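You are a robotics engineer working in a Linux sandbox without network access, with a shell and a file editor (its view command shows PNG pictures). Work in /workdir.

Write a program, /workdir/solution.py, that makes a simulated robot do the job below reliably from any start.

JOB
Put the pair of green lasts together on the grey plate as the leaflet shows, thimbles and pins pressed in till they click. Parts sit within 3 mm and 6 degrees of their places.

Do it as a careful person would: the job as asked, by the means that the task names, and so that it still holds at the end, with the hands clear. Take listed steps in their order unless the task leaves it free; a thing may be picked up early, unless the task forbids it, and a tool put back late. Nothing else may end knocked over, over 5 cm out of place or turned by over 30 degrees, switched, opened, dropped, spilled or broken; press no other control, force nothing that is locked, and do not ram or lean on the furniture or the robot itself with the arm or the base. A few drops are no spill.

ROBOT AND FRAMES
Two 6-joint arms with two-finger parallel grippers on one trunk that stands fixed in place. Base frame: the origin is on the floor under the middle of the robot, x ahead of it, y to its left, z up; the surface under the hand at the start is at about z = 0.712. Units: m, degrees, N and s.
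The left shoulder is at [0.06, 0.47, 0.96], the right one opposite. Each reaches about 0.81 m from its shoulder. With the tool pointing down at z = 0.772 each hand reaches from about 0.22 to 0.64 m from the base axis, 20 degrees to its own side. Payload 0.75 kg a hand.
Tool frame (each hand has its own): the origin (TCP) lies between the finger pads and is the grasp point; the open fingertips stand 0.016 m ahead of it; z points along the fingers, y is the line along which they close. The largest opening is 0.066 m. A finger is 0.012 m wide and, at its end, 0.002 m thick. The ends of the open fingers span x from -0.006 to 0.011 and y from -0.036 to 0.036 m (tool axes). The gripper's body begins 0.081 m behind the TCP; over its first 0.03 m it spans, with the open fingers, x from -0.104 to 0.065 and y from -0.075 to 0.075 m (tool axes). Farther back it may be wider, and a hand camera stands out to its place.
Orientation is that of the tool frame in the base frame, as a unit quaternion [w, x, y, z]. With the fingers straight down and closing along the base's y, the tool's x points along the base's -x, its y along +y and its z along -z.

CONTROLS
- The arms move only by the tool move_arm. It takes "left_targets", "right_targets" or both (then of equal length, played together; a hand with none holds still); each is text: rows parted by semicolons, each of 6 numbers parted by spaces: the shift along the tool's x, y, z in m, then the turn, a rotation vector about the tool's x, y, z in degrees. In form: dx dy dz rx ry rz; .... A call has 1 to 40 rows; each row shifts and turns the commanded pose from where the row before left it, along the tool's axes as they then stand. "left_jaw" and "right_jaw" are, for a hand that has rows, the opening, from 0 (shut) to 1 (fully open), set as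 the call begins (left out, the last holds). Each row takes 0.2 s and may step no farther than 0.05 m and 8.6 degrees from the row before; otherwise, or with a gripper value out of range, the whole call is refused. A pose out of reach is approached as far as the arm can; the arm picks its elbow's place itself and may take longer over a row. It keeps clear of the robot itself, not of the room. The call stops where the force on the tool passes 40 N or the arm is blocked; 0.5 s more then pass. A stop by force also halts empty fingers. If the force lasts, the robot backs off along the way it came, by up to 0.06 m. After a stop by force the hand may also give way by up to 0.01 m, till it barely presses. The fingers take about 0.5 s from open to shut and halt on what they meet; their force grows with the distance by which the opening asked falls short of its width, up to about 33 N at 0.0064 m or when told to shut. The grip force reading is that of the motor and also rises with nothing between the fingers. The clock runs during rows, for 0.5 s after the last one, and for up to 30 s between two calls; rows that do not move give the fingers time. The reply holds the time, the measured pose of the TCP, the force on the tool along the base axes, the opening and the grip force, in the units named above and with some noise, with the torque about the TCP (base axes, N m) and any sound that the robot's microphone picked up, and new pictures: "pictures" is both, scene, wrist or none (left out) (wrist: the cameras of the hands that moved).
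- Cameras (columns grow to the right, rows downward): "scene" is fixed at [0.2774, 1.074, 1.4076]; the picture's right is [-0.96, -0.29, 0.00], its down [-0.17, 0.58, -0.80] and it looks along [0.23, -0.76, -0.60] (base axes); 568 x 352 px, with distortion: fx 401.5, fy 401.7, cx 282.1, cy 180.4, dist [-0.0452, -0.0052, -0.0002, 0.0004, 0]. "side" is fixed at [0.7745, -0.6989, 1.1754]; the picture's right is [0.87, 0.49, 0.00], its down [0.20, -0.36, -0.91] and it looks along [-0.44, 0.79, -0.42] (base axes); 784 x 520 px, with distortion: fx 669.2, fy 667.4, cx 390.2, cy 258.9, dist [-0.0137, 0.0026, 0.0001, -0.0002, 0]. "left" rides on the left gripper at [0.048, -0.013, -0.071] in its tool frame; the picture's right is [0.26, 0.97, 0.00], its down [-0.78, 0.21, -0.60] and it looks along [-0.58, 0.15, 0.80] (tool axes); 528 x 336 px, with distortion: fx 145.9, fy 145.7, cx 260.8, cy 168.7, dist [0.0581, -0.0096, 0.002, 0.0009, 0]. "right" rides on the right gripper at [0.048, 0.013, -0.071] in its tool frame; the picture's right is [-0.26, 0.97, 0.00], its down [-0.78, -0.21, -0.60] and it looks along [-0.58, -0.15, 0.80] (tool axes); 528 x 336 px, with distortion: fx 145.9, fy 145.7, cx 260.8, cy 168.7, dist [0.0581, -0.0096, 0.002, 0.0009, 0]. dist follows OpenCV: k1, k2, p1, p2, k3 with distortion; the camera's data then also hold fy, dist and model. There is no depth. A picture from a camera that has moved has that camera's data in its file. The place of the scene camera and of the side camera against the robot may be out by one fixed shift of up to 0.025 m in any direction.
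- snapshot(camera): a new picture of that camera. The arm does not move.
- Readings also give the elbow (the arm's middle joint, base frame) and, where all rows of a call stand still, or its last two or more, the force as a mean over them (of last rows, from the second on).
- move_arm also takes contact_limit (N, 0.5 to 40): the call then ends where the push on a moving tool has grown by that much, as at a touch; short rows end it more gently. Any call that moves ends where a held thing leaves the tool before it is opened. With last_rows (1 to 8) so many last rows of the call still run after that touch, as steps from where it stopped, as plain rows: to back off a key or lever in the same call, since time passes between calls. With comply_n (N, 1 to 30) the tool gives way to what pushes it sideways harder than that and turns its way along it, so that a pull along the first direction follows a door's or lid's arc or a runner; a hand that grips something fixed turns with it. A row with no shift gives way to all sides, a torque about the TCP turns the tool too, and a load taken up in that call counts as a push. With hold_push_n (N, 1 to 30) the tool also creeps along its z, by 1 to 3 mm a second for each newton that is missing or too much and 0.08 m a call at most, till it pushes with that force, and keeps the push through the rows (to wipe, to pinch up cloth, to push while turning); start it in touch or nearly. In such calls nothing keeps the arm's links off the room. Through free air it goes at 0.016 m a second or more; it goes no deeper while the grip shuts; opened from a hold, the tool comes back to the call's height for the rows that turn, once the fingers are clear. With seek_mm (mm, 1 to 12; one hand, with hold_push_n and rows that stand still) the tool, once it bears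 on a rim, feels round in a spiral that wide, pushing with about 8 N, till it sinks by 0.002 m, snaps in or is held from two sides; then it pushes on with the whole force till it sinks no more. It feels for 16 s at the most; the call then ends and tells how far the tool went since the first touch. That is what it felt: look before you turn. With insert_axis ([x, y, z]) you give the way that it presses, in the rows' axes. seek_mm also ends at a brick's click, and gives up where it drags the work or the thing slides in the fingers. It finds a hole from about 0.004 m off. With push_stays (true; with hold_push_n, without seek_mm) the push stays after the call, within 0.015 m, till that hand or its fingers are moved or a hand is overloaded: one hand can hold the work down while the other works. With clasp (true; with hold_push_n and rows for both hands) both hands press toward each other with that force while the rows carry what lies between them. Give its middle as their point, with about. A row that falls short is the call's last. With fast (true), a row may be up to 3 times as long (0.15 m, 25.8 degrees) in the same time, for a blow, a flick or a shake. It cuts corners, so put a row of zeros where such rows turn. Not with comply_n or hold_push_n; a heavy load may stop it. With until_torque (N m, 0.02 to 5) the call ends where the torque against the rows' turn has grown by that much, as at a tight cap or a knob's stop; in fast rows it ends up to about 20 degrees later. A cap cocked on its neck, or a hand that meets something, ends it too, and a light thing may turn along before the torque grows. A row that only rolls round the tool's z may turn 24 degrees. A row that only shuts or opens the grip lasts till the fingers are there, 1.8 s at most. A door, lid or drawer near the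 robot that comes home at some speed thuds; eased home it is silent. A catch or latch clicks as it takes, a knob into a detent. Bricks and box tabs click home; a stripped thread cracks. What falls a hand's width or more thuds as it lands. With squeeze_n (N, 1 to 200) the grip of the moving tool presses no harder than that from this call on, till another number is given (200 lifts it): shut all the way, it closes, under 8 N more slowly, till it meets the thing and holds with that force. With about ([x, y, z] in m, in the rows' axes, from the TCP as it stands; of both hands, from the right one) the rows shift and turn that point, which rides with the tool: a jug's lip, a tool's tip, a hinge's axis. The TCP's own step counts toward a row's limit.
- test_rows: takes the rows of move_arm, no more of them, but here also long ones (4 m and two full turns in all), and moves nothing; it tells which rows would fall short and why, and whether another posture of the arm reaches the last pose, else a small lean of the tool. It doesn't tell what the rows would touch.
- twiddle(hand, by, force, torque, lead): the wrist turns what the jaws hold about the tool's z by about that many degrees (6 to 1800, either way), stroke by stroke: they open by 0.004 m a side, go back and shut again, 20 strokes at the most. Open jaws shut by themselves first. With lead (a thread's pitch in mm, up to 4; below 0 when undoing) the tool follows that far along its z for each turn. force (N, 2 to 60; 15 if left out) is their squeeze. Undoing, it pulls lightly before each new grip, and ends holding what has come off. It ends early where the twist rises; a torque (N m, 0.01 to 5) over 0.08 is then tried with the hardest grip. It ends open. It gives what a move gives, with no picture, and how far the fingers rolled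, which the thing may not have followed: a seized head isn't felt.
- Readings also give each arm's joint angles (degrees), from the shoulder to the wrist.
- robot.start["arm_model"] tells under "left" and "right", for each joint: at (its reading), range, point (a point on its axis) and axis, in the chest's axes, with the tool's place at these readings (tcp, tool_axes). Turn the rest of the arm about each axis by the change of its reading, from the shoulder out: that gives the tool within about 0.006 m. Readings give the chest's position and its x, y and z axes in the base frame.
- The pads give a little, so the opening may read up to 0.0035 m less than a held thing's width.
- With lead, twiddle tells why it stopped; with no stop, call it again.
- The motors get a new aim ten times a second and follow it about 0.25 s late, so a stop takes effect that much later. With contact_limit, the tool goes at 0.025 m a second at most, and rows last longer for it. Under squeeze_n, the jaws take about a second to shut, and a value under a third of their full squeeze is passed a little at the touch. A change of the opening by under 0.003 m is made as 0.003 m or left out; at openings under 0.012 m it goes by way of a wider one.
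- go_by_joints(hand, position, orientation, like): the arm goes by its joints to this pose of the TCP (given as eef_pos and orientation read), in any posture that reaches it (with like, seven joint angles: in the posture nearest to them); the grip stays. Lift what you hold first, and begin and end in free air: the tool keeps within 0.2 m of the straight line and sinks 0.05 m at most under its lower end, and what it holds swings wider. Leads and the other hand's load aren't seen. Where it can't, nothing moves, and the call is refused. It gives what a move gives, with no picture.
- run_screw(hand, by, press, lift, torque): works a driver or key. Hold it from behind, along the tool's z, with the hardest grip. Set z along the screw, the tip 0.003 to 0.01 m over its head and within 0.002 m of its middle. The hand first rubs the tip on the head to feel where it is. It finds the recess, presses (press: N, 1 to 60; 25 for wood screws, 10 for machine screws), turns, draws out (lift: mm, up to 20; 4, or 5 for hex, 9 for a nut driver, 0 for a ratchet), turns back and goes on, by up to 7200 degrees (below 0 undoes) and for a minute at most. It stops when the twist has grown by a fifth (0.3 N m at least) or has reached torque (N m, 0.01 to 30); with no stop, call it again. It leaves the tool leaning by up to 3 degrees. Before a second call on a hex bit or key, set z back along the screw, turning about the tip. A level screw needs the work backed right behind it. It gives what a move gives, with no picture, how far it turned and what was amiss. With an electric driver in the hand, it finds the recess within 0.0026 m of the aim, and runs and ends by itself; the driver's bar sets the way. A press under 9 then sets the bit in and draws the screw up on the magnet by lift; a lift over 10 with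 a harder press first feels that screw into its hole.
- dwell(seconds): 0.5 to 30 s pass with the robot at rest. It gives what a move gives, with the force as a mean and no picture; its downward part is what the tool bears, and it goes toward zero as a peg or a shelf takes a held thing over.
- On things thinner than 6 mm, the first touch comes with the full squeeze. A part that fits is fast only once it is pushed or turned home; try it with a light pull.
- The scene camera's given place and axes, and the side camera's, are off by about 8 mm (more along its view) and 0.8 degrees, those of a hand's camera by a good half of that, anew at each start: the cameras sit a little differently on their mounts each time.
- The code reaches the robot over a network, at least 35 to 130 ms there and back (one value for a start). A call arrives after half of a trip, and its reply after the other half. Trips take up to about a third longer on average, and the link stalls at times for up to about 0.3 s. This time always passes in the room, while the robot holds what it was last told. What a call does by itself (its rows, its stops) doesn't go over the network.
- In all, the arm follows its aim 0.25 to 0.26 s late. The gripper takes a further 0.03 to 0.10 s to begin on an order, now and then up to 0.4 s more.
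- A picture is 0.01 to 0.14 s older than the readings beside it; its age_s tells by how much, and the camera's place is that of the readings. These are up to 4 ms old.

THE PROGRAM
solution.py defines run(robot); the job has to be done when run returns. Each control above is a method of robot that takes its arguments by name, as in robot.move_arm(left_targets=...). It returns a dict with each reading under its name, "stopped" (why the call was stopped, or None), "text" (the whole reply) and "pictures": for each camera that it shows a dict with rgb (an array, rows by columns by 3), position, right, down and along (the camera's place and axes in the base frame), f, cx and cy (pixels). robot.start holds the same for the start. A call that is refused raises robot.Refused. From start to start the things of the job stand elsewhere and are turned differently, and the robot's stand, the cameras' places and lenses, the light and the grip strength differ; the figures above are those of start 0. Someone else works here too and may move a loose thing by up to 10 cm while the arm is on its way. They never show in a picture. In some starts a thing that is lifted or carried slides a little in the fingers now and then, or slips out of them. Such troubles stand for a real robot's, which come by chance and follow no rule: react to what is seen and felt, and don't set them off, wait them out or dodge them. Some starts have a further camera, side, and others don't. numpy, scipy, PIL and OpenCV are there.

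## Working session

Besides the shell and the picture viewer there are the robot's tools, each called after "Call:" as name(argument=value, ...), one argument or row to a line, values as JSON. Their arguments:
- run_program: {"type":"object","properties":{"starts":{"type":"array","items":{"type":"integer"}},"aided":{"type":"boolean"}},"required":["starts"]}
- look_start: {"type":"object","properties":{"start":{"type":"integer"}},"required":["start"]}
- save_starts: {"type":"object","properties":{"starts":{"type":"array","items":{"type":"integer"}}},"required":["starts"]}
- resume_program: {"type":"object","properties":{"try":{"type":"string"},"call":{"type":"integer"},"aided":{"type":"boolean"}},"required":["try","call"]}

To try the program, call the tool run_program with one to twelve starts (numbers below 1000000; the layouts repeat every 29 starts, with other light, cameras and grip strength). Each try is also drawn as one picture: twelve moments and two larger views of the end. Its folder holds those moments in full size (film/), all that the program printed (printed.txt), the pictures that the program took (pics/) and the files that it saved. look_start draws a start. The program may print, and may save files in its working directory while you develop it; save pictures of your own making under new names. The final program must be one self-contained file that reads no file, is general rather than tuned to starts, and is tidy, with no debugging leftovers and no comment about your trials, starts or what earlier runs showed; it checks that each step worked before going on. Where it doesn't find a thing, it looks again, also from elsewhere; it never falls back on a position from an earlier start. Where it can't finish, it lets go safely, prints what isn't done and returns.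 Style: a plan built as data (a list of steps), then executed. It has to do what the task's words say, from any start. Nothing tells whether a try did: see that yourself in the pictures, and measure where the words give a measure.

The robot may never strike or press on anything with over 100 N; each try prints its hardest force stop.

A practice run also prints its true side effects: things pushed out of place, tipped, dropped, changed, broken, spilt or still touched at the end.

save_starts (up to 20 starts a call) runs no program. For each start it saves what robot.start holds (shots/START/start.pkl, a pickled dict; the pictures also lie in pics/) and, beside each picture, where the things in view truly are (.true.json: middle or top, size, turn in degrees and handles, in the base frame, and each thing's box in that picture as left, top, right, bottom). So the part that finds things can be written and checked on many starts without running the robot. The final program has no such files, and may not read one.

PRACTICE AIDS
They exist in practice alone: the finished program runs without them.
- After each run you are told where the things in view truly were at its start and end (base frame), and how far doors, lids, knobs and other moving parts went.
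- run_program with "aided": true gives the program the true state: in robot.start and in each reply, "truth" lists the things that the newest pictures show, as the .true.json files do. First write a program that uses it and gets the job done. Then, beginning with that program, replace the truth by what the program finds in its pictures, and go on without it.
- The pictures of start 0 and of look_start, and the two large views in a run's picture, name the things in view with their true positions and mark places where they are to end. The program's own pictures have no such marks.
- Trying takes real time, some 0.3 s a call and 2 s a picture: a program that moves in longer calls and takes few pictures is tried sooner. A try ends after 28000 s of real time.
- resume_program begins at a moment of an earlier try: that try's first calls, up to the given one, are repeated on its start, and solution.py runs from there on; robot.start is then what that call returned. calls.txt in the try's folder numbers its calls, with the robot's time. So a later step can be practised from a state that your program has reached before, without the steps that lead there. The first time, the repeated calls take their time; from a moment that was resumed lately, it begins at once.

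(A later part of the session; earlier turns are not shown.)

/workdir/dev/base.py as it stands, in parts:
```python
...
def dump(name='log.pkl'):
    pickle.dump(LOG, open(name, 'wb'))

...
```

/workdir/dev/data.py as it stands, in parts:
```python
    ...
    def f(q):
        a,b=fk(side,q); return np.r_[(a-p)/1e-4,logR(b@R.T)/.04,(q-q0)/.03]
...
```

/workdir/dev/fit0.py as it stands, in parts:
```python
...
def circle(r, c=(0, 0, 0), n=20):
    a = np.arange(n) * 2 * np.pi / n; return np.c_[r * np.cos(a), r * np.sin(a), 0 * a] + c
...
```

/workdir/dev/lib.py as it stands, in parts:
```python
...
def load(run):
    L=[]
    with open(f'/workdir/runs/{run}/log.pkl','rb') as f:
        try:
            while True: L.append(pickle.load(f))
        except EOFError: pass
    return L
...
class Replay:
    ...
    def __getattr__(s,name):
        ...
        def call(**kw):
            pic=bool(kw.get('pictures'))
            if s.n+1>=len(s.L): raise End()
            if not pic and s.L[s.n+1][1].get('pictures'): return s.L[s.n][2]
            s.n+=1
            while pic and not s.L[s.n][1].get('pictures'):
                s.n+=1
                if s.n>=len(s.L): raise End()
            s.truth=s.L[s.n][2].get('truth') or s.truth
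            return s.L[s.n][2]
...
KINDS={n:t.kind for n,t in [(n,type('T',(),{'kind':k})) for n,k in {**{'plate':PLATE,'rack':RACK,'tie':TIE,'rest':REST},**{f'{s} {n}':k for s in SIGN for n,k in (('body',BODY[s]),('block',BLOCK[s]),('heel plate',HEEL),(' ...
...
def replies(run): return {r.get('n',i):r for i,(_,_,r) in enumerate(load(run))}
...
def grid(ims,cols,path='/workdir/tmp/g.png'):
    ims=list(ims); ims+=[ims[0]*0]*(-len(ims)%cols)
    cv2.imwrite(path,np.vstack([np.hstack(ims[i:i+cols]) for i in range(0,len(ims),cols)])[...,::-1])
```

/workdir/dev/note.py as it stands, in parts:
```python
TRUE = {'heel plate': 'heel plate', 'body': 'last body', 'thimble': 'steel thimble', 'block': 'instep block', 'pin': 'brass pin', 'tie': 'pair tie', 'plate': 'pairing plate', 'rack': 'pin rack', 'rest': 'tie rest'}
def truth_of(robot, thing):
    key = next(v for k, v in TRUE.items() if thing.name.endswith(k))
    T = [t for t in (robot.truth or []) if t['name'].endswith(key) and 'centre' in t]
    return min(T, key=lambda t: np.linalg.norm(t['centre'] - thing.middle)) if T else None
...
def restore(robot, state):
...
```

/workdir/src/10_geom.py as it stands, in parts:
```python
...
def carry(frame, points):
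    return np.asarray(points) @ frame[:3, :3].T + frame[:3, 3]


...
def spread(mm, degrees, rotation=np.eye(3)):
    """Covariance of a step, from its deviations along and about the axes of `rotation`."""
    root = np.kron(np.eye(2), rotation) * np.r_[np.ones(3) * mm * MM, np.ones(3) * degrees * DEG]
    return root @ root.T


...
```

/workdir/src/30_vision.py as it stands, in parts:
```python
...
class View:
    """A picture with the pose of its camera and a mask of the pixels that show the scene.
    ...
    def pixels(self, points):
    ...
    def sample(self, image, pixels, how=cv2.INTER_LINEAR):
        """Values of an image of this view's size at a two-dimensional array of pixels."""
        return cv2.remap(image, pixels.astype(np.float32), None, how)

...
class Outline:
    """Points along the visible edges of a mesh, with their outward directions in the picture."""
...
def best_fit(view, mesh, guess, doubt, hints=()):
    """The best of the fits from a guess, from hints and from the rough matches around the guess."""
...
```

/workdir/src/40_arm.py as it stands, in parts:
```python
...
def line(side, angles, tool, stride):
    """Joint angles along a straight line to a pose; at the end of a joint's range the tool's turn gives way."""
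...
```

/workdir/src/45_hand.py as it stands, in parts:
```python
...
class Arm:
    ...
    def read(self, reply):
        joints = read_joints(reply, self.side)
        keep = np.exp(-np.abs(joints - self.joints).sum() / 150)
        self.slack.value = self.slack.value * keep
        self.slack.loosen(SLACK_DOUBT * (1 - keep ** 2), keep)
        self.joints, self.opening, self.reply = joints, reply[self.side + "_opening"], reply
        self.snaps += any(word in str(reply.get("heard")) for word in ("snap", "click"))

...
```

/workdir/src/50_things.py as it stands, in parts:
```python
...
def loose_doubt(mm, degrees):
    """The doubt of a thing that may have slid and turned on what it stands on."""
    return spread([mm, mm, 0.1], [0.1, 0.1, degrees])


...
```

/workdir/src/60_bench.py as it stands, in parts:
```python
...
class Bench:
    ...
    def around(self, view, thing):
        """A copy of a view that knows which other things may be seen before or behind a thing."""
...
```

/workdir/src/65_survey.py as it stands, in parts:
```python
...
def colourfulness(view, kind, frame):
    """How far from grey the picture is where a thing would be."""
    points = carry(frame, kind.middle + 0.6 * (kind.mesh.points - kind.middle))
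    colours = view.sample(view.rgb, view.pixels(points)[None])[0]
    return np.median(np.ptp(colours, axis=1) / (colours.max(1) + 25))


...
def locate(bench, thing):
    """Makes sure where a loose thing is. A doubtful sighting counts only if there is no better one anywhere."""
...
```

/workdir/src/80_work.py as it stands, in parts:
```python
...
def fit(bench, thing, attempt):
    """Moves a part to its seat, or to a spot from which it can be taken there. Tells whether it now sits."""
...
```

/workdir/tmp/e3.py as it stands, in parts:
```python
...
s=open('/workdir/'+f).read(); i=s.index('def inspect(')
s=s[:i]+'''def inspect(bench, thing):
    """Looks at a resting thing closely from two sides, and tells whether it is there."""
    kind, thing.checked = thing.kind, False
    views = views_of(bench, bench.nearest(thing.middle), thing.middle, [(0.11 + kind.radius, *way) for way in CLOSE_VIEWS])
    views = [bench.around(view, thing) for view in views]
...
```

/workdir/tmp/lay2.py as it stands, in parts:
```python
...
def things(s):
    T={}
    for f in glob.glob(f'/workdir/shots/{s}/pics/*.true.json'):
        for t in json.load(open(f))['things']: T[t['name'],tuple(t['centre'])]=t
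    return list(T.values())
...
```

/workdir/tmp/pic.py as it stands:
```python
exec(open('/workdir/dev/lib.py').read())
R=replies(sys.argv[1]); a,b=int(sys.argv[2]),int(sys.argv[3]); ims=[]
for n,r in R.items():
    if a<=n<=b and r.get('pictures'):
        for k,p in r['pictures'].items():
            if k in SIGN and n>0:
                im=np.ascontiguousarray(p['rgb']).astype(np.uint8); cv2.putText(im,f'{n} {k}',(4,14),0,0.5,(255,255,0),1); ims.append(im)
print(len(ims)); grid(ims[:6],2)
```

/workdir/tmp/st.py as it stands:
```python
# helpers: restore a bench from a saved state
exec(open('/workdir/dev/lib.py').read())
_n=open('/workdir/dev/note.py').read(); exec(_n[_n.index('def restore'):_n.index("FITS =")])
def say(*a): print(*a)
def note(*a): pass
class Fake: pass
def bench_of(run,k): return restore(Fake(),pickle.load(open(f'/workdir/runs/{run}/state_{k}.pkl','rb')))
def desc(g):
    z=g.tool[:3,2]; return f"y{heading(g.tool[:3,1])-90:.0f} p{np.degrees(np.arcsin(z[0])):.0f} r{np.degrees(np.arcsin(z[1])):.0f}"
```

Call:
resume_program(
  try="036_start137",
  call=53,
  aided=true,
)

```text
start 137: the program ran to its end; ended at 557 s after 92 calls; force stops 0; side effects: none; picture: runs/038_start137/film.png
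truly, at the start (base frame, m): heel plate middle [0.485, 0.253, 0.718], turned -92.0 degrees; left last body middle [0.4, 0.164, 0.743], turned 175.0 degrees; left instep block middle [0.292, 0.26, 0.727], turned 68.0 degrees; heel plate middle [0.31, -0.345, 0.718], turned -65.0 degrees; right last body middle [0.448, -0.164, 0.744], turned -35.0 degrees; right instep block middle [0.281, -0.201, 0.727], turned -88.0 degrees; pair tie middle [0.495, 0.32, 0.734], turned 6.0 degrees; steel thimble middle [0.303, -0.405, 0.719], turned -100.0 degrees; brass pin middle [0.397, -0.274, 0.745], turned -85.0 degrees; steel thimble middle [0.521, -0.342, 0.719], turned -83.0 degrees; brass pin middle [0.441, -0.271, 0.745], turned -85.0 degrees; heel strap middle [0.306, 0.404, 0.765], turned to 0.0 degrees (shut 0.0, open 150.0); right shoe last middle [0.357, 0.403, 0.748], turned -2.0 degrees; tie rest middle [0.495, 0.32, 0.723], turned 6.0 degrees; right lasted sandal middle [0.357, 0.401, 0.747], turned -2.0 degrees; pairing plate middle [0.404, 0.02, 0.727], turned -90.0 degrees
truly, at the end (base frame, m): heel plate middle [0.42, 0.24, 0.718], turned -92.0 degrees; left last body middle [0.4, 0.164, 0.743], turned 175.0 degrees; left instep block middle [0.292, 0.26, 0.727], turned 68.0 degrees; heel plate middle [0.31, -0.345, 0.718], turned -65.0 degrees; right last body middle [0.448, -0.164, 0.744], turned -35.0 degrees; right instep block middle [0.281, -0.201, 0.727], turned -88.0 degrees; pair tie middle [0.495, 0.32, 0.734], turned 6.0 degrees; steel thimble middle [0.303, -0.405, 0.719], turned -100.0 degrees; brass pin middle [0.397, -0.274, 0.745], turned -85.0 degrees; steel thimble middle [0.521, -0.342, 0.719], turned -83.0 degrees; brass pin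 middle [0.441, -0.271, 0.745], turned -85.0 degrees; heel strap middle [0.306, 0.404, 0.765], turned to 0.0 degrees (shut 0.0, open 150.0); heel strap middle [0.306, 0.485, 0.765], turned to 0.0 degrees (shut 0.0, open 150.0); right shoe last middle [0.357, 0.403, 0.748], turned -2.0 degrees; right lasted sandal middle [0.357, 0.401, 0.747], turned -2.0 degrees; left shoe last middle [0.357, 0.484, 0.748], turned 0.0 degrees
truly, parts that move: heel strap turns from 0 (shut) to 150 (open) degrees: 0 at the start, 0 to 0 on the way, 0 at the end; heel strap turns from 0 (shut) to 150 (open) degrees: 0 at the start, 0 to 0 on the way, 0 at the end; heel strap turns from 0 (shut) to 150 (open) degrees: 0 at the start, 0 to 0 on the way, 0 at the end
To fit the left heel plate: the left heel plate is not where it was
Not done: fit the left heel plate
```

```bash
cd /workdir; cat runs/037_start135/notes.txt runs/038_start137/notes.txt | cut -c1-150; python3 - <<'E'
exec(open('/workdir/dev/lib.py').read())
for run in ('037_start135','038_start137'):
    R=replies(run); print(run,[n for n,r in R.items() if r.get('pictures')])
E
python3 tmp/pic.py 037_start135 198 214
```

```text
     inspect right heel plate mark 0.60 at [ 208. -299.  712.]
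     inspect right heel plate mark 0.51 at [ 210. -299.  712.]
     inspect right heel plate mark 0.63 at [ 209. -298.  712.]
     inspect right heel plate mark 0.53 at [ 209. -298.  712.]
     inspect right heel plate mark 0.46 at [ 192. -214.  712.]
     inspect right heel plate mark 0.39 at [341. 218. 712.]
     inspect right heel plate mark 0.36 at [323. 414. 712.]
     inspect right heel plate mark 0.44 at [244. 256. 712.]
     inspect right heel plate mark 0.54 at [239. 178. 712.]
     inspect right heel plate mark 0.51 at [240. 160. 712.]
     inspect right heel plate mark 0.47 at [208. 124. 712.]
!!!! the right heel plate is not in sight
     inspect left heel plate mark 0.57 at [489. 247. 712.]
     inspect left heel plate mark 0.61 at [488. 248. 712.]
     inspect left heel plate mark 0.40 at [431. 238. 712.]
     inspect left heel plate mark 0.54 at [422. 235. 712.]
     inspect left heel plate mark 0.55 at [422. 236. 712.]
     inspect left heel plate mark 0.42 at [ 517. -269.  712.]
     inspect left heel plate mark 0.45 at [520.  65. 712.]
     inspect left heel plate mark 0.43 at [297.  68. 712.]
     inspect left heel plate mark 0.43 at [517.  63. 712.]
 139 == left heel plate cost 0.4 seat l op 65.9 F [ 3 -2  2]  T [420 240 718] y-92 t0 est [488.  248.1 718.5] y-92 t0
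!!!! the left heel plate is not where it was
037_start135 [0, 201, 204, 206, 209, 211, 213, 216, 219, 222, 224, 227, 229, 231, 235, 237, 239, 241, 243, 248, 250, 252, 254, 256, 258, 260, 264, 266, 269, 273, 276, 279, 282, 285, 288, 292, 295, 298]
038_start137 [0, 57, 59, 62, 65, 68, 70, 72, 74, 76, 78, 80, 82, 84, 86, 91, 93, 95, 97, 99, 101, 103, 107, 109, 112, 116, 120, 123, 127, 129, 132, 134, 137, 139, 142]
6
```

View /workdir/tmp/g.png

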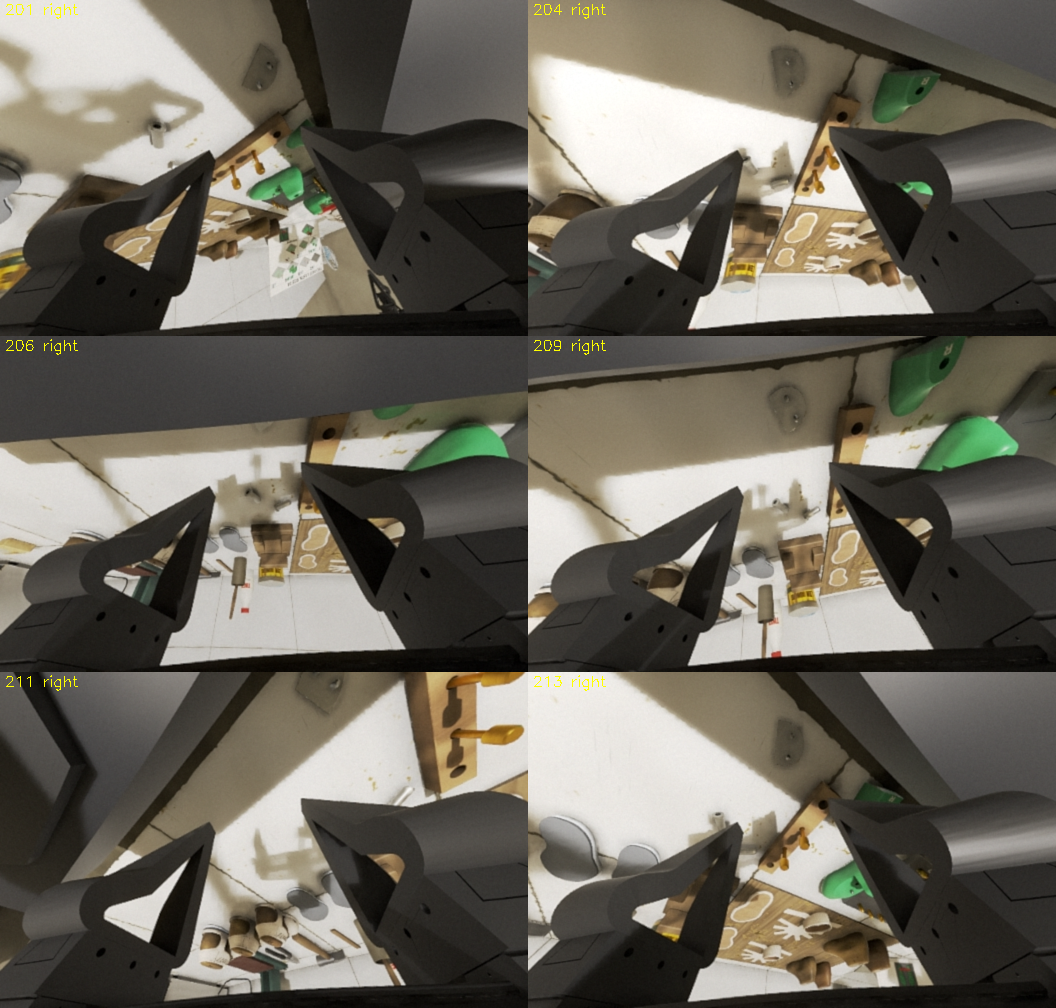

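```bash
cd /workdir; python3 tmp/pic.py 038_start137 54 66; cp tmp/g.png tmp/g1.png; python3 tmp/pic.py 038_start137 73 87
```

```text
4
7
```

View /workdir/tmp/g1.png

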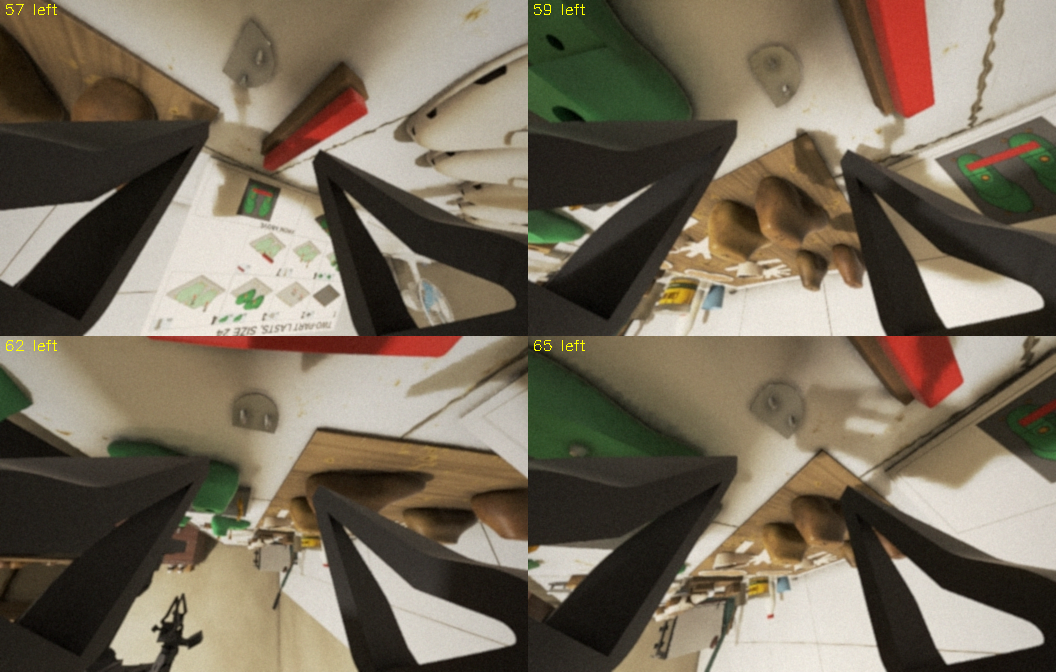

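View /workdir/tmp/g.png

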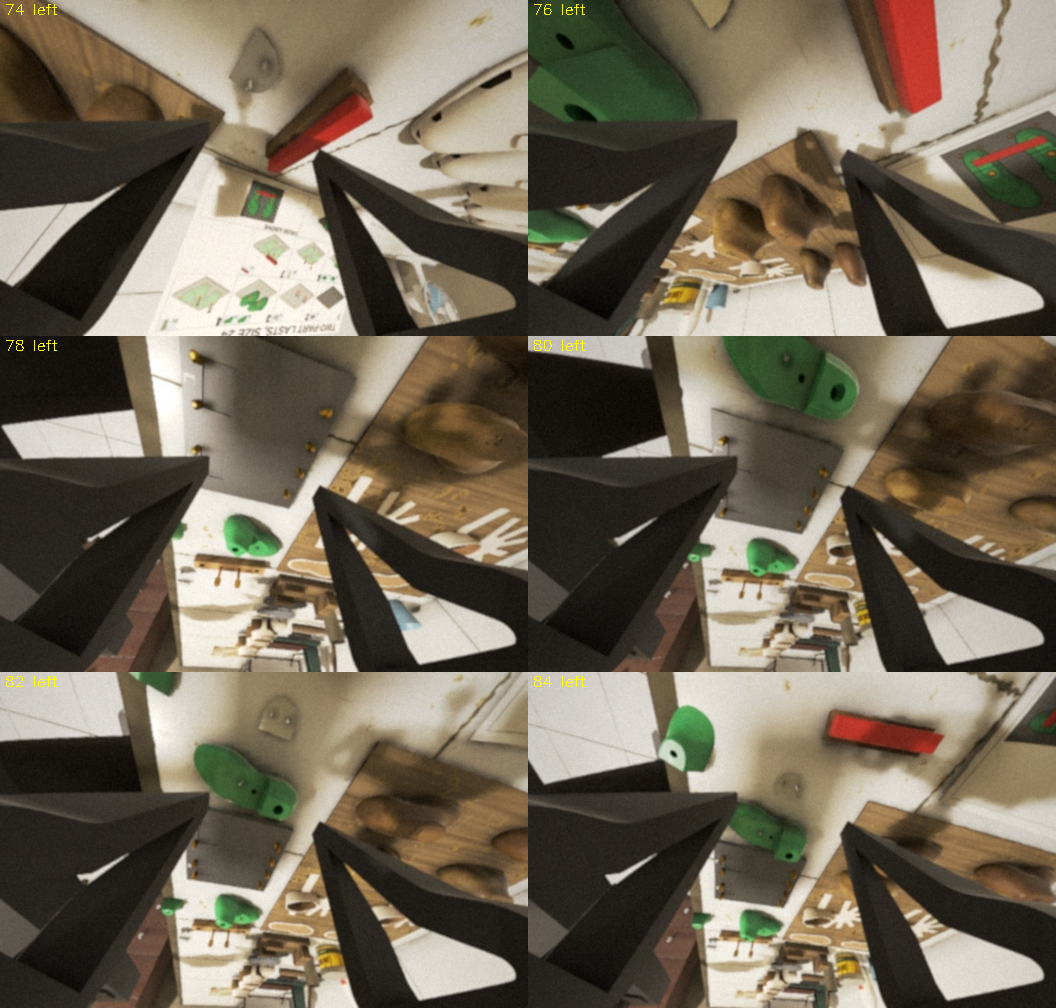

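```bash
cd /workdir; for f in runs/*/log.pkl; do d=$(dirname $f); echo -n "$(basename $d):$(du -m $f | cut -f1):$([ -s $d/fits.pkl ] && echo F) "; done; echo; cat tmp/sv.py tmp/heel.py | head -60; cat src/35_belief.py | head -70; sed -n 1,238p src/45_hand.py
```

```text
004_start0:11: 005_start0:25: 006_start11:39: 007_start11:10: 008_start11:4: 009_start0:1: 009_start11:1: 010_start0:1: 011_start0:4: 011_start19:4: 012_start19:16: 013_start29:16: 013_start31:16: 013_start32:16: 013_start34:16: 013_start36:16: 013_start42:16: 013_start44:16: 013_start47:16: 013_start51:16: 013_start54:16: 013_start55:16: 013_start57:16: 014_start3:3: 015_start3:37:F 019_start63:26:F 021_start77:11:F 022_start86:8:F 023_start84:14:F 024_start78:4:F 025_start76:18:F 026_start83:12:F 027_start84:23:F 028_start76:20:F 030_start106:20:F 031_start91:15:F 032_start88:10:F 033_start106:11:F 035_start124:19:F 037_start135:20:F 038_start137:19:F 
# replays the survey of a run up to the search, and caches bench + views
exec(open('/workdir/tmp/st.py').read())
def surveyed(run):
    path=f'/workdir/tmp/sv_{run}.pkl'
    robot=Replay(run); bench=Bench(robot); plate=bench.plate; views=[]
    for arm in bench.arms.values(): arm.go_home()
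    for arm in bench.arms.values():
        find_plate(bench, arm)
        views_of(bench, arm, plate.middle, CALIBRATION_VIEWS)
        views += sweep(bench, arm)
    plate.pose.observe(plate.frame, spread(0.02, 0.01)); bench.clear(plate)
    return bench,views
import re,glob,sys
for f in sorted(g for p in sys.argv[1:] for g in glob.glob(f'/workdir/runs/{p}*/notes.txt')):
    L=open(f).read().splitlines(); out=[]
    for k in (3,5):
        i=next((i for i,l in enumerate(L) if l.startswith(f'saved {k} ')),None); j=next((i for i,l in enumerate(L) if l.startswith(f'saved {k-1} ')),None)
        if i is None: continue
        s=''
        for l in [L[j-1]]+L[j:i]:
            m=re.search(r'op ([\d.]+).* T \[ *(-?\d+) +(-?\d+) +(\d+)\] y(-?\d+) t(\d+)',l)
            if m and ('tucked' in l or 'measured' in l): s+=f" {'T'+m[1][:4] if 'tucked' in l else 'M'}:{m[6]}"
        m=re.search(r'd (\S+) (\S+) (\S+) \| (\S+) (\S+)',L[i-1]); s+=f' (dz {m[3]} tilt {(float(m[4])**2+float(m[5])**2)**.5:.1f})'
        i=next((i for i,l in enumerate(L) if l.startswith(f'saved {6 if k==3 else 7} ')),None)
        if i:
            m=re.search(r'd (\S+) (\S+) (\S+) \| (\S+) (\S+).* T \[ *(-?\d+) +(-?\d+) +(\d+)\] y(-?\d+) t(\d+)',L[i-1]); s+=f' body dz {m[3]} tilt {(float(m[4])**2+float(m[5])**2)**.5:.1f} true {m[8]} t{m[10]}'
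        print(f.split('/')[-2][4:],k,s)


# ---------------------------------------------------------------- what is believed, and how firmly

class Belief:
    """The joint doubt of all estimates, kept as in an extended Kalman filter."""

    def __init__(self):
        self.estimates, self.doubt = [], np.zeros((0, 0))

    def rates(self, terms):
        """One matrix from pairs of an estimate and its effect on what is observed."""
        out = np.zeros((6, len(self.doubt)))
        for estimate, effect in terms:
            out[:, estimate.slot] += effect
        return out

    def learn(self, rates, before, step, after):
        """Takes in an observation that moved by `step` while its doubt shrank from `before` to `after`."""
        gain = self.doubt @ rates.T @ np.linalg.inv(before)
        self.doubt = self.doubt - gain @ (before - after) @ gain.T
        self.doubt = (self.doubt + self.doubt.T) / 2
        for estimate in self.estimates:
            change = gain[estimate.slot] @ step
            estimate.value = nudged(estimate.value, change) if estimate.value.ndim == 2 else estimate.value + change


class Estimate:
    """Six uncertain numbers: a pose, or one number for each joint."""

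    def __init__(self, belief, value, doubt):
        self.belief, self.slot = belief, slice(len(belief.doubt), len(belief.doubt) + 6)
        belief.estimates.append(self)
        belief.doubt = np.pad(belief.doubt, (0, 6))
        self.reset(value, doubt)

    def reset(self, value, doubt):
        self.value = value
        self.loosen(doubt, 0)

    def loosen(self, doubt, keep=1.0):
        """Adds fresh doubt, keeping only a share of the old."""
        self.belief.doubt[self.slot] *= keep
        self.belief.doubt[:, self.slot] *= keep
        self.belief.doubt[self.slot, self.slot] += doubt

    def observe(self, frame, noise):
        """Takes in that the pose is about the given one."""
        rates = self.belief.rates([(self, np.eye(6))])
        self.belief.learn(rates, self.doubt + noise, step_to(self.value, frame), np.zeros((6, 6)))

    def recast(self, value, terms):
        """Takes a new value whose error is a sum of effects of the present estimates."""
        change = np.eye(len(self.belief.doubt))
        change[self.slot] = self.belief.rates(terms)
        self.belief.doubt, self.value = change @ self.belief.doubt @ change.T, value

    @property
    def doubt(self):
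        return self.belief.doubt[self.slot, self.slot]


# ---------------------------------------------------------------- the hand's shape

WIDEST = 0.066
HAND_BOXES = [((-22, 36), (-75, 75), (-110, -81)), ((-111, -60), (-22, 22), (-135, -95)),
              ((44, 66), (-25, 25), (-90, -70)), ((-50, 50), (-45, 45), (-170, -125))]
WRIST = unit(NORMAL_DRAWS[:250, :3]) * 0.06 - LINKS[5]
HAND_BODY = np.concatenate([np.stack(np.meshgrid(*[np.linspace(a, b, (b - a) // 13 + 2) for a, b in spans]), -1).reshape(-1, 3) * MM
                            for spans in HAND_BOXES] + [WRIST])


def hand_points(opening):
    """Points all over the hand, in the tool's frame."""
    rings = finger_rings(opening, [16.45, 13, 9, 4, -2, -10, -19, -29, -40, -50, -57, -68])
    finger = np.linspace(rings, np.roll(rings, 1, 1), 3, endpoint=False).reshape(-1, 3) * MM
    return np.r_[finger, finger * [1, -1, 1], HAND_BODY]


def fingers_mesh(opening):
    """Both fingers, with only those edges that are straight on the real ones."""
    finger = loft(finger_rings(opening, [-48, -12, 16.45]), "dark")
    x, _, z = finger.points[finger.edges[:, :2]].mean(1).T / MM
    finger.edges = finger.edges[(z > -47) & ((z > -11) | (x < 0))]
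    return finger + finger.mirrored()


def mask_fingers(view, tool, opening):
    rings = finger_rings(opening, np.linspace(-68, 16.45, 26)) * MM
    covered = np.zeros_like(view.free)
    for sign in (1, -1):
        pixels = view.pixels(carry(tool, rings * [1, sign, 1])).round().astype(np.int32)
        for near, far in zip(pixels, pixels[1:]):
            cv2.fillConvexPoly(covered, cv2.convexHull(np.r_[near, far]), 1)
    covered[int(0.8 * len(covered)):] = 1
    view.free[cv2.dilate(covered, np.ones((5, 5))) > 0] = 0
    view.slopes.clear()


# ---------------------------------------------------------------- moving an arm

OFFSET_DOUBT = np.diag([1.5, 1.5, 1.5, 2.0, 2.0, 2.0]) ** 2
SLACK_DOUBT = np.diag([0.1, 0.12, 0.15, 0.2, 0.2, 0.2]) ** 2
# How far a joint's aim runs ahead of the joint, going up and going down: degrees, and degrees per N m of load.
LAG = np.array([[0.14, 0.25, 0.15, 0.08, 0.17, 0.1], [-0.19, -0.65, -0.7, -0.03, -0.25, -0.17]])
LAG_PER_LOAD = np.array([[0, -0.065, 0, 0, -0.3, 0], [0, -0.245, 0, 0, -0.3, 0]])
STIFFNESS, LIGHT_TOUCH = 950.0, 3.5


class Setback(Exception):
    """Something did not go as planned."""


def require(condition, complaint):
    if not condition:
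        raise Setback(complaint)


class Arm:
    """One arm, with its calibration; all poses are those of the true tool, not of its readings."""

    def __init__(self, robot, side, belief):
        self.robot, self.side, self.held, self.grasp, self.parked = robot, side, None, None, False
        self.joints = self.aim = read_joints(robot.start, side)
        self.offsets = Estimate(belief, np.zeros(6), OFFSET_DOUBT)
        self.slack = Estimate(belief, np.zeros(6), SLACK_DOUBT)
        mount = inverse(read_tool(robot.start, side)) @ read_camera(robot.start["pictures"][side])
        self.mount = Estimate(belief, mount, spread(4, 0.4))
        self.extra_lag, self.push, self.snaps, self.tints = np.zeros((2, 6)), 0.0, 0, []
        self.home = pose((0.27, 0.36 * SIGN[side], 1.0), about("y", 180))
        self.read(robot.start)

    @property
    def angles(self):
        return self.joints + self.offsets.value + self.slack.value

    @property
    def tool(self):
        return chain(self.side, self.angles)[0]

    @property
    def camera(self):
        return self.tool @ self.mount.value

    def bulk(self, opening=None):
        """Points of the hand and of what it holds, in the tool's frame."""
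        points = hand_points(self.opening if opening is None else opening)
        return np.r_[points, carry(self.held.pose.value, self.held.kind.mesh.points)] if self.held else points

    def effects(self, point):
        """How errors in the joints move a point that rides with the tool."""
        tool, jacobian, _ = chain(self.side, self.angles)
        return [(estimate, lever(point - tool[:3, 3]) @ jacobian) for estimate in (self.offsets, self.slack)]

    def read(self, reply):
        joints = read_joints(reply, self.side)
        keep = np.exp(-np.abs(joints - self.joints).sum() / 150)
        self.slack.value = self.slack.value * keep
        self.slack.loosen(SLACK_DOUBT * (1 - keep ** 2), keep)
        self.joints, self.opening, self.reply = joints, reply[self.side + "_opening"], reply
        self.snaps += any(word in str(reply.get("heard")) for word in ("snap", "click"))

    def command(self, control, **arguments):
        try:
            self.read(getattr(self.robot, control)(**arguments))
        except self.robot.Refused as refusal:
            raise Setback(f"the {self.side} arm has refused a move: {refusal}") from None
        if self.reply["stopped"]:
            self.aim, self.push = self.joints, 0.0
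            raise Setback(f"the {self.side} arm was stopped: {self.reply['stopped']}")

    def picture(self):
        self.send([], still=1, pictures="wrist")
        picture = self.reply["pictures"][self.side]
        pixels = picture["rgb"][:120:3, ::3].reshape(-1, 3).astype(float)
        pixels = pixels[(pixels.max(1) < 250) & (np.ptp(pixels, axis=1) < 0.3 * pixels.max(1))]
        if len(pixels) > 100 and len(self.tints) < 12:
            self.tints.append(np.median(pixels[pixels.sum(1) >= np.median(pixels.sum(1))], 0))
        tint = np.mean(self.tints or [np.ones(3)], 0)
        return View(picture, self.camera, tint.mean() / tint)

    def lags(self, joints):
        return LAG + LAG_PER_LOAD * chain(self.side, joints)[2] + self.extra_lag

    def send(self, aims, opening=None, still=0, **options):
        """Commands the arm through a list of joint aims."""
        poses, last = [chain(self.side, self.aim)[0]], self.aim
        for aim in aims:
            change = step_to(poses[-1], chain(self.side, aim)[0])
            count = max(np.linalg.norm(change[:3]) / 0.035, np.linalg.norm(change[3:]) / DEG / 7, np.abs(aim - last).max() / 7)
            poses += [chain(self.side, between)[0] for between in np.linspace(last, aim, int(count) + 2)[1:]]
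            last = aim
        steps = [inverse(a) @ b for a, b in zip(poses, poses[1:])] + [np.eye(4)] * still
        rows = [" ".join(f"{v:.7f}" for v in np.r_[step[:3, 3], turn_vector(step[:3, :3]) / DEG]) for step in steps]
        if opening is not None:
            options[self.side + "_jaw"] = float(np.clip(opening / WIDEST, 0, 1))
        for first in range(0, len(rows), 40):
            self.command("move_arm", **{self.side + "_targets": "; ".join(rows[first:first + 40])}, **options)
        self.aim = last
        require("leant on" not in self.reply["text"] or not aims, f"the {self.side} arm has touched something")

    def follow(self, path, opening=None, push=0.0):
        """Moves through true joint angles, each joint's aim leading it by what its friction takes, and by a push."""
        aims, start = [], self.joints
        here, lead, way, self.push = start, self.aim - start - self.push, np.zeros(6), push
        for angles in path:
            goal = angles - self.angles + start
            way = np.where(np.abs(goal - here) > 0.05, np.sign(goal - here), 0)
            rising, falling = self.lags(goal)
            usual = np.where(way > 0, rising, falling)
            usual = np.where((lead - usual) * way > 0, (lead + usual) / 2, usual) if len(path) == 1 else usual
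            wanted = np.where(way == 0, lead, usual)
            if np.abs(wanted - lead).max() > 0.6:
                aims.append(here + wanted + push)
            aims.append(goal + wanted + push)
            here, lead = goal, wanted
        self.send(aims, opening, still=int(np.abs(here - start).max() > 3))
        return way

    def pressing(self, height):
        """The lead of the joints that presses the tool straight up or down, as if to move it by a height."""
        lifts = chain(self.side, self.angles)[1][2]
        return height * lifts / (lifts @ lifts)

    def step(self, miss, point):
        """Makes a small move through free air, and learns the joints' friction from it.

        Shoulder and elbow are spared where turning them back would spoil more than it mends.
        """
        start, effect = self.joints, levers(self.side, self.angles, point)
        rising, falling = self.lags(start) - (self.aim - start - self.push)

        def harm(change):
            risk = 0.22 * np.where(change > 0, rising, falling) * (np.abs(change) > 0.05) * np.linalg.norm(effect, axis=0)
            return np.linalg.norm(np.r_[effect @ change - miss * MISS_WEIGHTS, risk])

        change = min((resolve(self.side, self.angles, miss, point, still) for still in ((), (1,), (2,), (1, 2))), key=harm)
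        way = self.follow([self.angles + change])
        surplus = self.aim - self.joints - self.lags(self.joints)
        self.extra_lag += 0.15 * np.clip(surplus, -0.6, 0.6) * [way > 0, way < 0] * (np.abs(self.joints - start) > 0.03)

    def miss(self, tool, point=np.zeros(3)):
        """The step that a point of the tool still has to make to a pose."""
        return step_to(self.tool @ pose(point), tool @ pose(point))

    def settle(self, tool, point, across, along, tries):
        for _ in range(tries):
            miss = self.miss(tool, point)
            if np.hypot(*miss[:2]) < across and abs(miss[2]) < along and np.linalg.norm(miss[3:]) < 1.5 * DEG:
                break
            self.step(miss, point)

    def glide(self, tool, point, force, guided=0.0, stride=2.4 * MM):
        """Goes up or down to a pose in short steps, and returns how far from it it was held up.

        It stops at a light touch, but over the last `guided` of the way it pushes with up to `force`. A snap ends it.
        """
        way, snaps, push, idle = np.sign(self.miss(tool, point)[2]), self.snaps, 0.0, 0.0
        for _ in range(70):
            miss = self.miss(tool, point)
            left, length = miss[2] * way, np.clip(miss[2] * way, 1.2 * MM, stride)
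            if left < 0.6 * MM or self.snaps > snaps:
                break
            upright = resolve(self.side, self.angles, np.r_[UP * way * length, 0, 0, 0], point)
            sideways = resolve(self.side, self.angles, miss * [1, 1, 0, 1, 1, 1] * (0.6 if left < guided else 1), point)
            # The shoulder must not turn back, or its friction would take up the push.
            share = 0.6 / max(-sideways[1] / upright[1], 0.6)
            self.follow([self.angles + upright + share * sideways], push=self.pressing(way * push))
            lost = length - (left - self.miss(tool, point)[2] * way)
            load, felt = (push - idle + lost) * STIFFNESS, -way * self.reply[self.side + "_ft_force"][2] - 2
            if lost > 0.7 * length and max(min(load, felt), load - 7) > (force if left < guided else LIGHT_TOUCH):
                break
            push = max(push + np.clip(lost - 0.3 * length, -5 * MM, 2 * MM), 0)
            idle = push if lost < 0.5 * length and left > guided else idle
        if np.any(self.push):
            self.follow([self.angles])
        return max(self.miss(tool, point)[2] * way, 0)

    def go_straight(self, tool):
        self.follow(line(self.side, self.angles, tool, 0.008))

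    def approach(self, tool, point):
        """Lines up above a pose and goes down to it."""
        self.settle(shifted(tool, -UP * self.miss(tool, point)[2]), point, 1.5 * MM, 3 * MM, 3)
        self.go_straight(tool)

    def rise(self, height):
        self.go_straight(shifted(self.tool, UP * height))

    def grip(self, opening, squeeze=200):
        self.send([], opening, still=3, squeeze_n=squeeze)

    def go_home(self):
        """Goes to the resting pose by the joints, which also makes the aim exactly known."""
        aim = joints_for(self.side, self.home)
        like = np.insert(aim * np.where([1, 0, 0, 1, 0, 1], -SIGN[self.side], 1), 2, 0)
        self.command("go_by_joints", hand=self.side, position=self.home[:3, 3].tolist(), orientation=[0, 0, 1, 0], like=like.tolist())
        self.aim, self.parked = aim, True
```

```bash
cd /workdir; cat > dev/dump.py <<'E'
INSP = open('insp.pkl', 'wb'); _inspect, _views_of, VIEWS = inspect, views_of, []
def views_of(*a):
    v = _views_of(*a); VIEWS.extend(v); return v
def inspect(bench, thing):
    del VIEWS[:]; guess = thing.frame
    mark, frame = _inspect(bench, thing)
    robot = bench.worker.robot
    key = next(v for k, v in TRUE.items() if thing.name.endswith(k))
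    vs = []
    for v in VIEWS:
        v = bench.around(v, thing)
        vs.append(dict(png=cv2.imencode('.png', np.clip(v.rgb * 0.8, 0, 255).round().astype(np.uint8)[:200])[1], free=np.packbits(v.free), camera=v.camera, focus=v.focus, centre=v.centre, bend=v.bend,
                       screens=[s.astype(np.float32) for s in v.screens], greenery=[s.astype(np.float32) for s in v.greenery]))
    pickle.dump(dict(n=robot.n, name=thing.name, guess=guess, frame=frame, mark=mark, fallen=thing.fallen, views=vs,
                     truth=[t for t in (robot.truth or []) if t['name'].endswith(key) and 'centre' in t]), INSP); INSP.flush()
    return mark, frame
E
cat > tmp/rp.py <<'E'
exec(open('/workdir/tmp/st.py').read())
exec(_n[:_n.index('def truth_of')])
run,old,k,name=sys.argv[1:5]
os.chdir('/workdir/runs/'+run)
exec(open('/workdir/dev/dump.py').read())
robot=Replay(run); b=restore(robot,pickle.load(open(f'/workdir/runs/{old}/state_{k}.pkl','rb'))); robot.n=0
try: locate(b,b.things[name])
except (Setback,End) as e: print(e)
E
(OMP_NUM_THREADS=1 python3 tmp/rp.py 037_start135 036_start135 3 "right heel plate" & OMP_NUM_THREADS=1 python3 tmp/rp.py 038_start137 036_start137 1 "left heel plate"; wait) 2>&1 | tail -30; ls -la runs/03[78]*/insp.pkl
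```

```text
     inspect left heel plate mark 0.57 at [489. 247. 712.]
     inspect left heel plate mark 0.61 at [488. 248. 712.]
     inspect left heel plate mark 0.40 at [431. 238. 712.]
     inspect left heel plate mark 0.54 at [422. 235. 712.]
     inspect left heel plate mark 0.55 at [422. 236. 712.]
     inspect left heel plate mark 0.42 at [ 517. -269.  712.]
     inspect left heel plate mark 0.45 at [520.  65. 712.]
     inspect left heel plate mark 0.43 at [297.  68. 712.]
     inspect left heel plate mark 0.43 at [517.  63. 712.]
     inspect right heel plate mark 0.60 at [ 208. -299.  712.]
     inspect right heel plate mark 0.51 at [ 210. -299.  712.]
     inspect right heel plate mark 0.63 at [ 209. -298.  712.]
     inspect right heel plate mark 0.53 at [ 209. -298.  712.]
     inspect right heel plate mark 0.46 at [ 192. -214.  712.]
     inspect right heel plate mark 0.39 at [341. 218. 712.]
     inspect right heel plate mark 0.36 at [323. 414. 712.]
     inspect right heel plate mark 0.44 at [244. 256. 712.]
     inspect right heel plate mark 0.54 at [239. 178. 712.]
     inspect right heel plate mark 0.51 at [240. 160. 712.]
     inspect right heel plate mark 0.47 at [208. 124. 712.]
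the right heel plate is not in sight
-rw-r--r-- 1 agent agent 4147723 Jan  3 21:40 runs/037_start135/insp.pkl
-rw-r--r-- 1 agent agent 3552834 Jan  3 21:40 runs/038_start137/insp.pkl
```

```bash
cd /workdir; cat > tmp/ins.py <<'E'
exec(open('/workdir/dev/lib.py').read())
def insps(run):
    F=[]
    with open(f'/workdir/runs/{run}/insp.pkl','rb') as f:
        try:
            while True: F.append(pickle.load(f))
        except (EOFError,pickle.UnpicklingError): pass
    return F
def mkview(d):
    rgb=np.zeros((336,528,3),np.float32); rgb[:200]=cv2.imdecode(d['png'],1)/0.8
    v=View(dict(rgb=rgb,f=d['focus'][0],fy=d['focus'][1],cx=d['centre'][0],cy=d['centre'][1],dist=list(d['bend'])+[0]),d['camera'])
    v.free=np.unpackbits(d['free']).reshape(336,528); v.free[197:]=0; v.screens=[s.astype(float) for s in d['screens']]; v.greenery=[s.astype(float) for s in d['greenery']]; return v
def is_true(I,frame=None):
    frame=I['frame'] if frame is None else frame
    if frame is None: return False
    m=carry(frame,KINDS[I['name']].middle)
    return any(np.linalg.norm((t['centre']-m)[:2])<0.014 for t in I['truth'])
def tile(v,k,T,fit=None,size=260,text='',gamma=0.8):
    px=v.pixels(carry(T,k.mesh.points)); c=(px.min(0)+px.max(0))/2; h=max(np.ptp(px,axis=0).max()/2*1.4,22); sc=size/2/h
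    M=np.array([[sc,0,size/2-sc*c[0]],[0,sc,size/2-sc*c[1]]])
    im=cv2.warpAffine(np.clip(v.rgb,0,255),M,(size,size),flags=cv2.INTER_CUBIC); im=np.clip(im*(200/np.percentile(im,90).clip(1)),0,255).astype(np.uint8)
    if fit is not None and fit.count:
        for u,t in zip(fit.line.pixels,fit.trust): cv2.circle(im,tuple((M@np.r_[u,1]).round().astype(int).tolist()),1,(255,0,255) if t>.5 else (0,160,255),-1)
    cv2.putText(im,text,(4,14),0,0.45,(255,255,0),1)
    return im
E
cat > tmp/i1.py <<'E'
exec(open('/workdir/tmp/ins.py').read())
ims=[]
for run,ids in (('037_start135',(1,6)),('038_start137',(0,2))):
    F=insps(run)
    for i in ids:
        I=F[i]; k=KINDS[I['name']]
        for d in I['views']:
            v=mkview(d); f=best_fit(v,k.mesh,I['frame'],loose_doubt(3,10)/5+spread(.8,.3))
            ims.append(tile(v,k,f.frame,f,text=f"q{f.quality:.2f} s{f.surprise:.0f} c{colourfulness(v,k,f.frame):.2f} {is_true(I)}"))
grid(ims,4)
E
python3 tmp/i1.py
```

```text
(no output)
```

View /workdir/tmp/g.png

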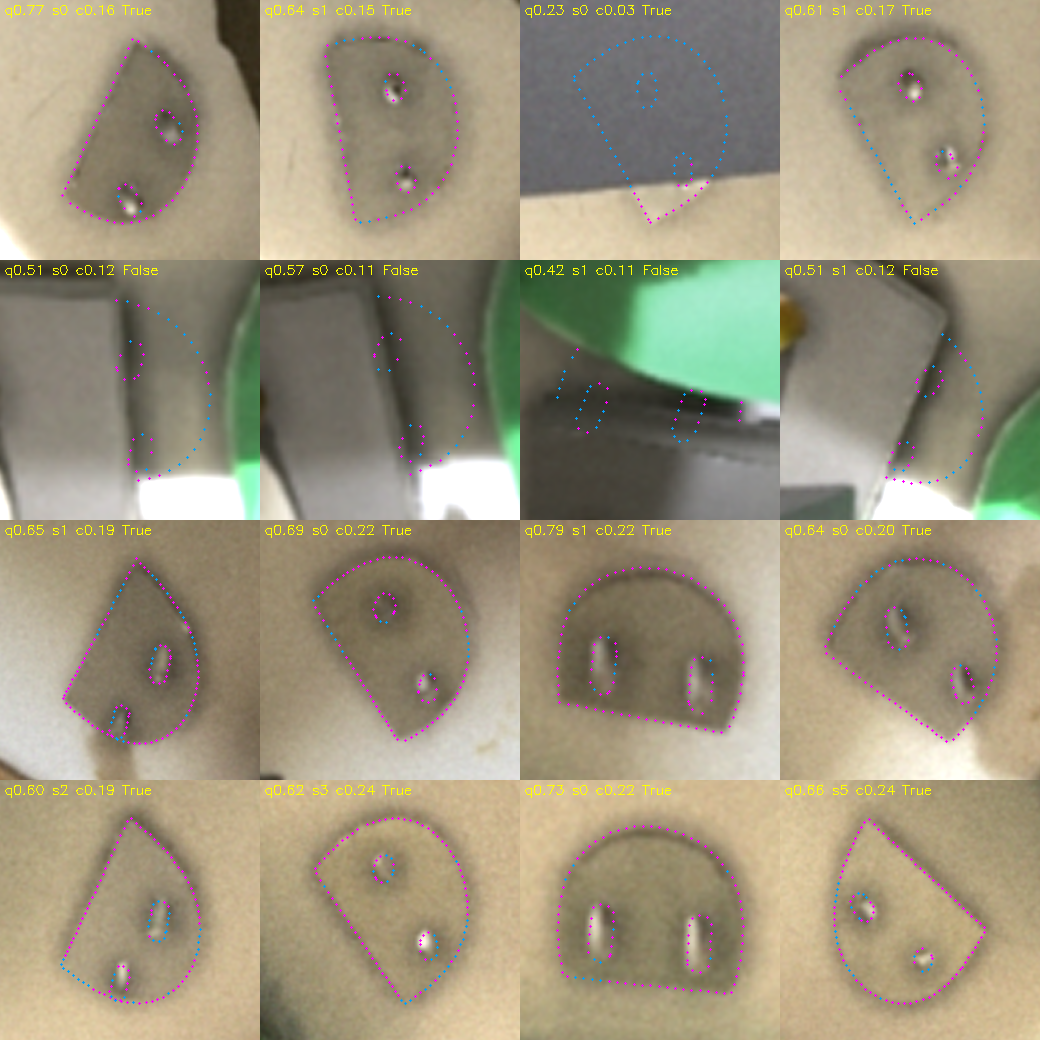

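```bash
cd /workdir; cat >> tmp/ins.py <<'E'
def tensor(v,s1=0.8,s2=1.0,eps=0.004):
    key=('T',s1,s2,eps)
    if key not in v.slopes:
        L=np.log(cv2.GaussianBlur(v.rgb,(0,0),s1)+25)
        g=(cv2.Sobel(L,-1,1,0)+1j*cv2.Sobel(L,-1,0,1))/8
        a=(g**2).mean(2); e=(np.abs(g)**2).mean(2)
        J=cv2.GaussianBlur(np.dstack([a.real,a.imag,e]).astype(np.float32),(0,0),s2)
        v.slopes[key]=J[...,:2]/(J[...,2:]+eps**2)
    return v.slopes[key]
def align(v,k,frame,**kw):
    l=Outline(v,k.mesh,frame)
    if len(l.cues)<12: return np.nan
    t=v.sample(tensor(v,**kw),l.pixels[None])[0]@[1,1j]
    return (t*np.conj(l.across@[1,1j])**2).real.mean()
E
cat > tmp/i2.py <<'E'
exec(open('/workdir/tmp/ins.py').read())
for run in sys.argv[1:]:
    for I in insps(run):
        k=KINDS[I['name']]; q=[];a=[]
        if I['frame'] is None: continue
        for d in I['views']:
            v=mkview(d); f=best_fit(v,k.mesh,I['frame'],loose_doubt(3,10)/5+spread(.8,.3))
            q.append(f.quality); a.append(align(v,k,f.frame))
        print(run,int(is_true(I)),f"{I['mark']:.2f}",np.array(q),np.array(a))
E
python3 tmp/i2.py 037_start135 038_start137
```

```text
037_start135 1 0.51 [0.76 0.56 0.23 0.62] [ 0.72  0.55 -0.02  0.39]
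037_start135 1 0.53 [0.77 0.64 0.23 0.61] [ 0.68  0.58 -0.06  0.46]
037_start135 0 0.46 [0.52 0.44] [0.48 0.43]
037_start135 0 0.39 [0.55 0.55] [0.45 0.41]
037_start135 0 0.36 [0.21 0.34] [0.16 0.32]
037_start135 0 0.44 [0.43 0.49] [0.21 0.26]
037_start135 0 0.51 [0.51 0.57 0.42 0.51] [ 0.37  0.2  -0.33  0.2 ]
037_start135 0 0.47 [0.59 0.41] [0.19 0.05]
038_start137 1 0.61 [0.65 0.69 0.79 0.64] [0.63 0.61 0.76 0.59]
038_start137 1 0.40 [0.2  0.78] [0.01 0.87]
038_start137 1 0.55 [0.6  0.62 0.73 0.66] [0.61 0.58 0.76 0.64]
038_start137 0 0.42 [0.42 0.51] [0.27 0.42]
038_start137 0 0.45 [0.44 0.49] [0.26 0.49]
038_start137 0 0.43 [0.43 0.63] [0.37 0.54]
038_start137 0 0.43 [0.44 0.51] [0.23 0.38]
```

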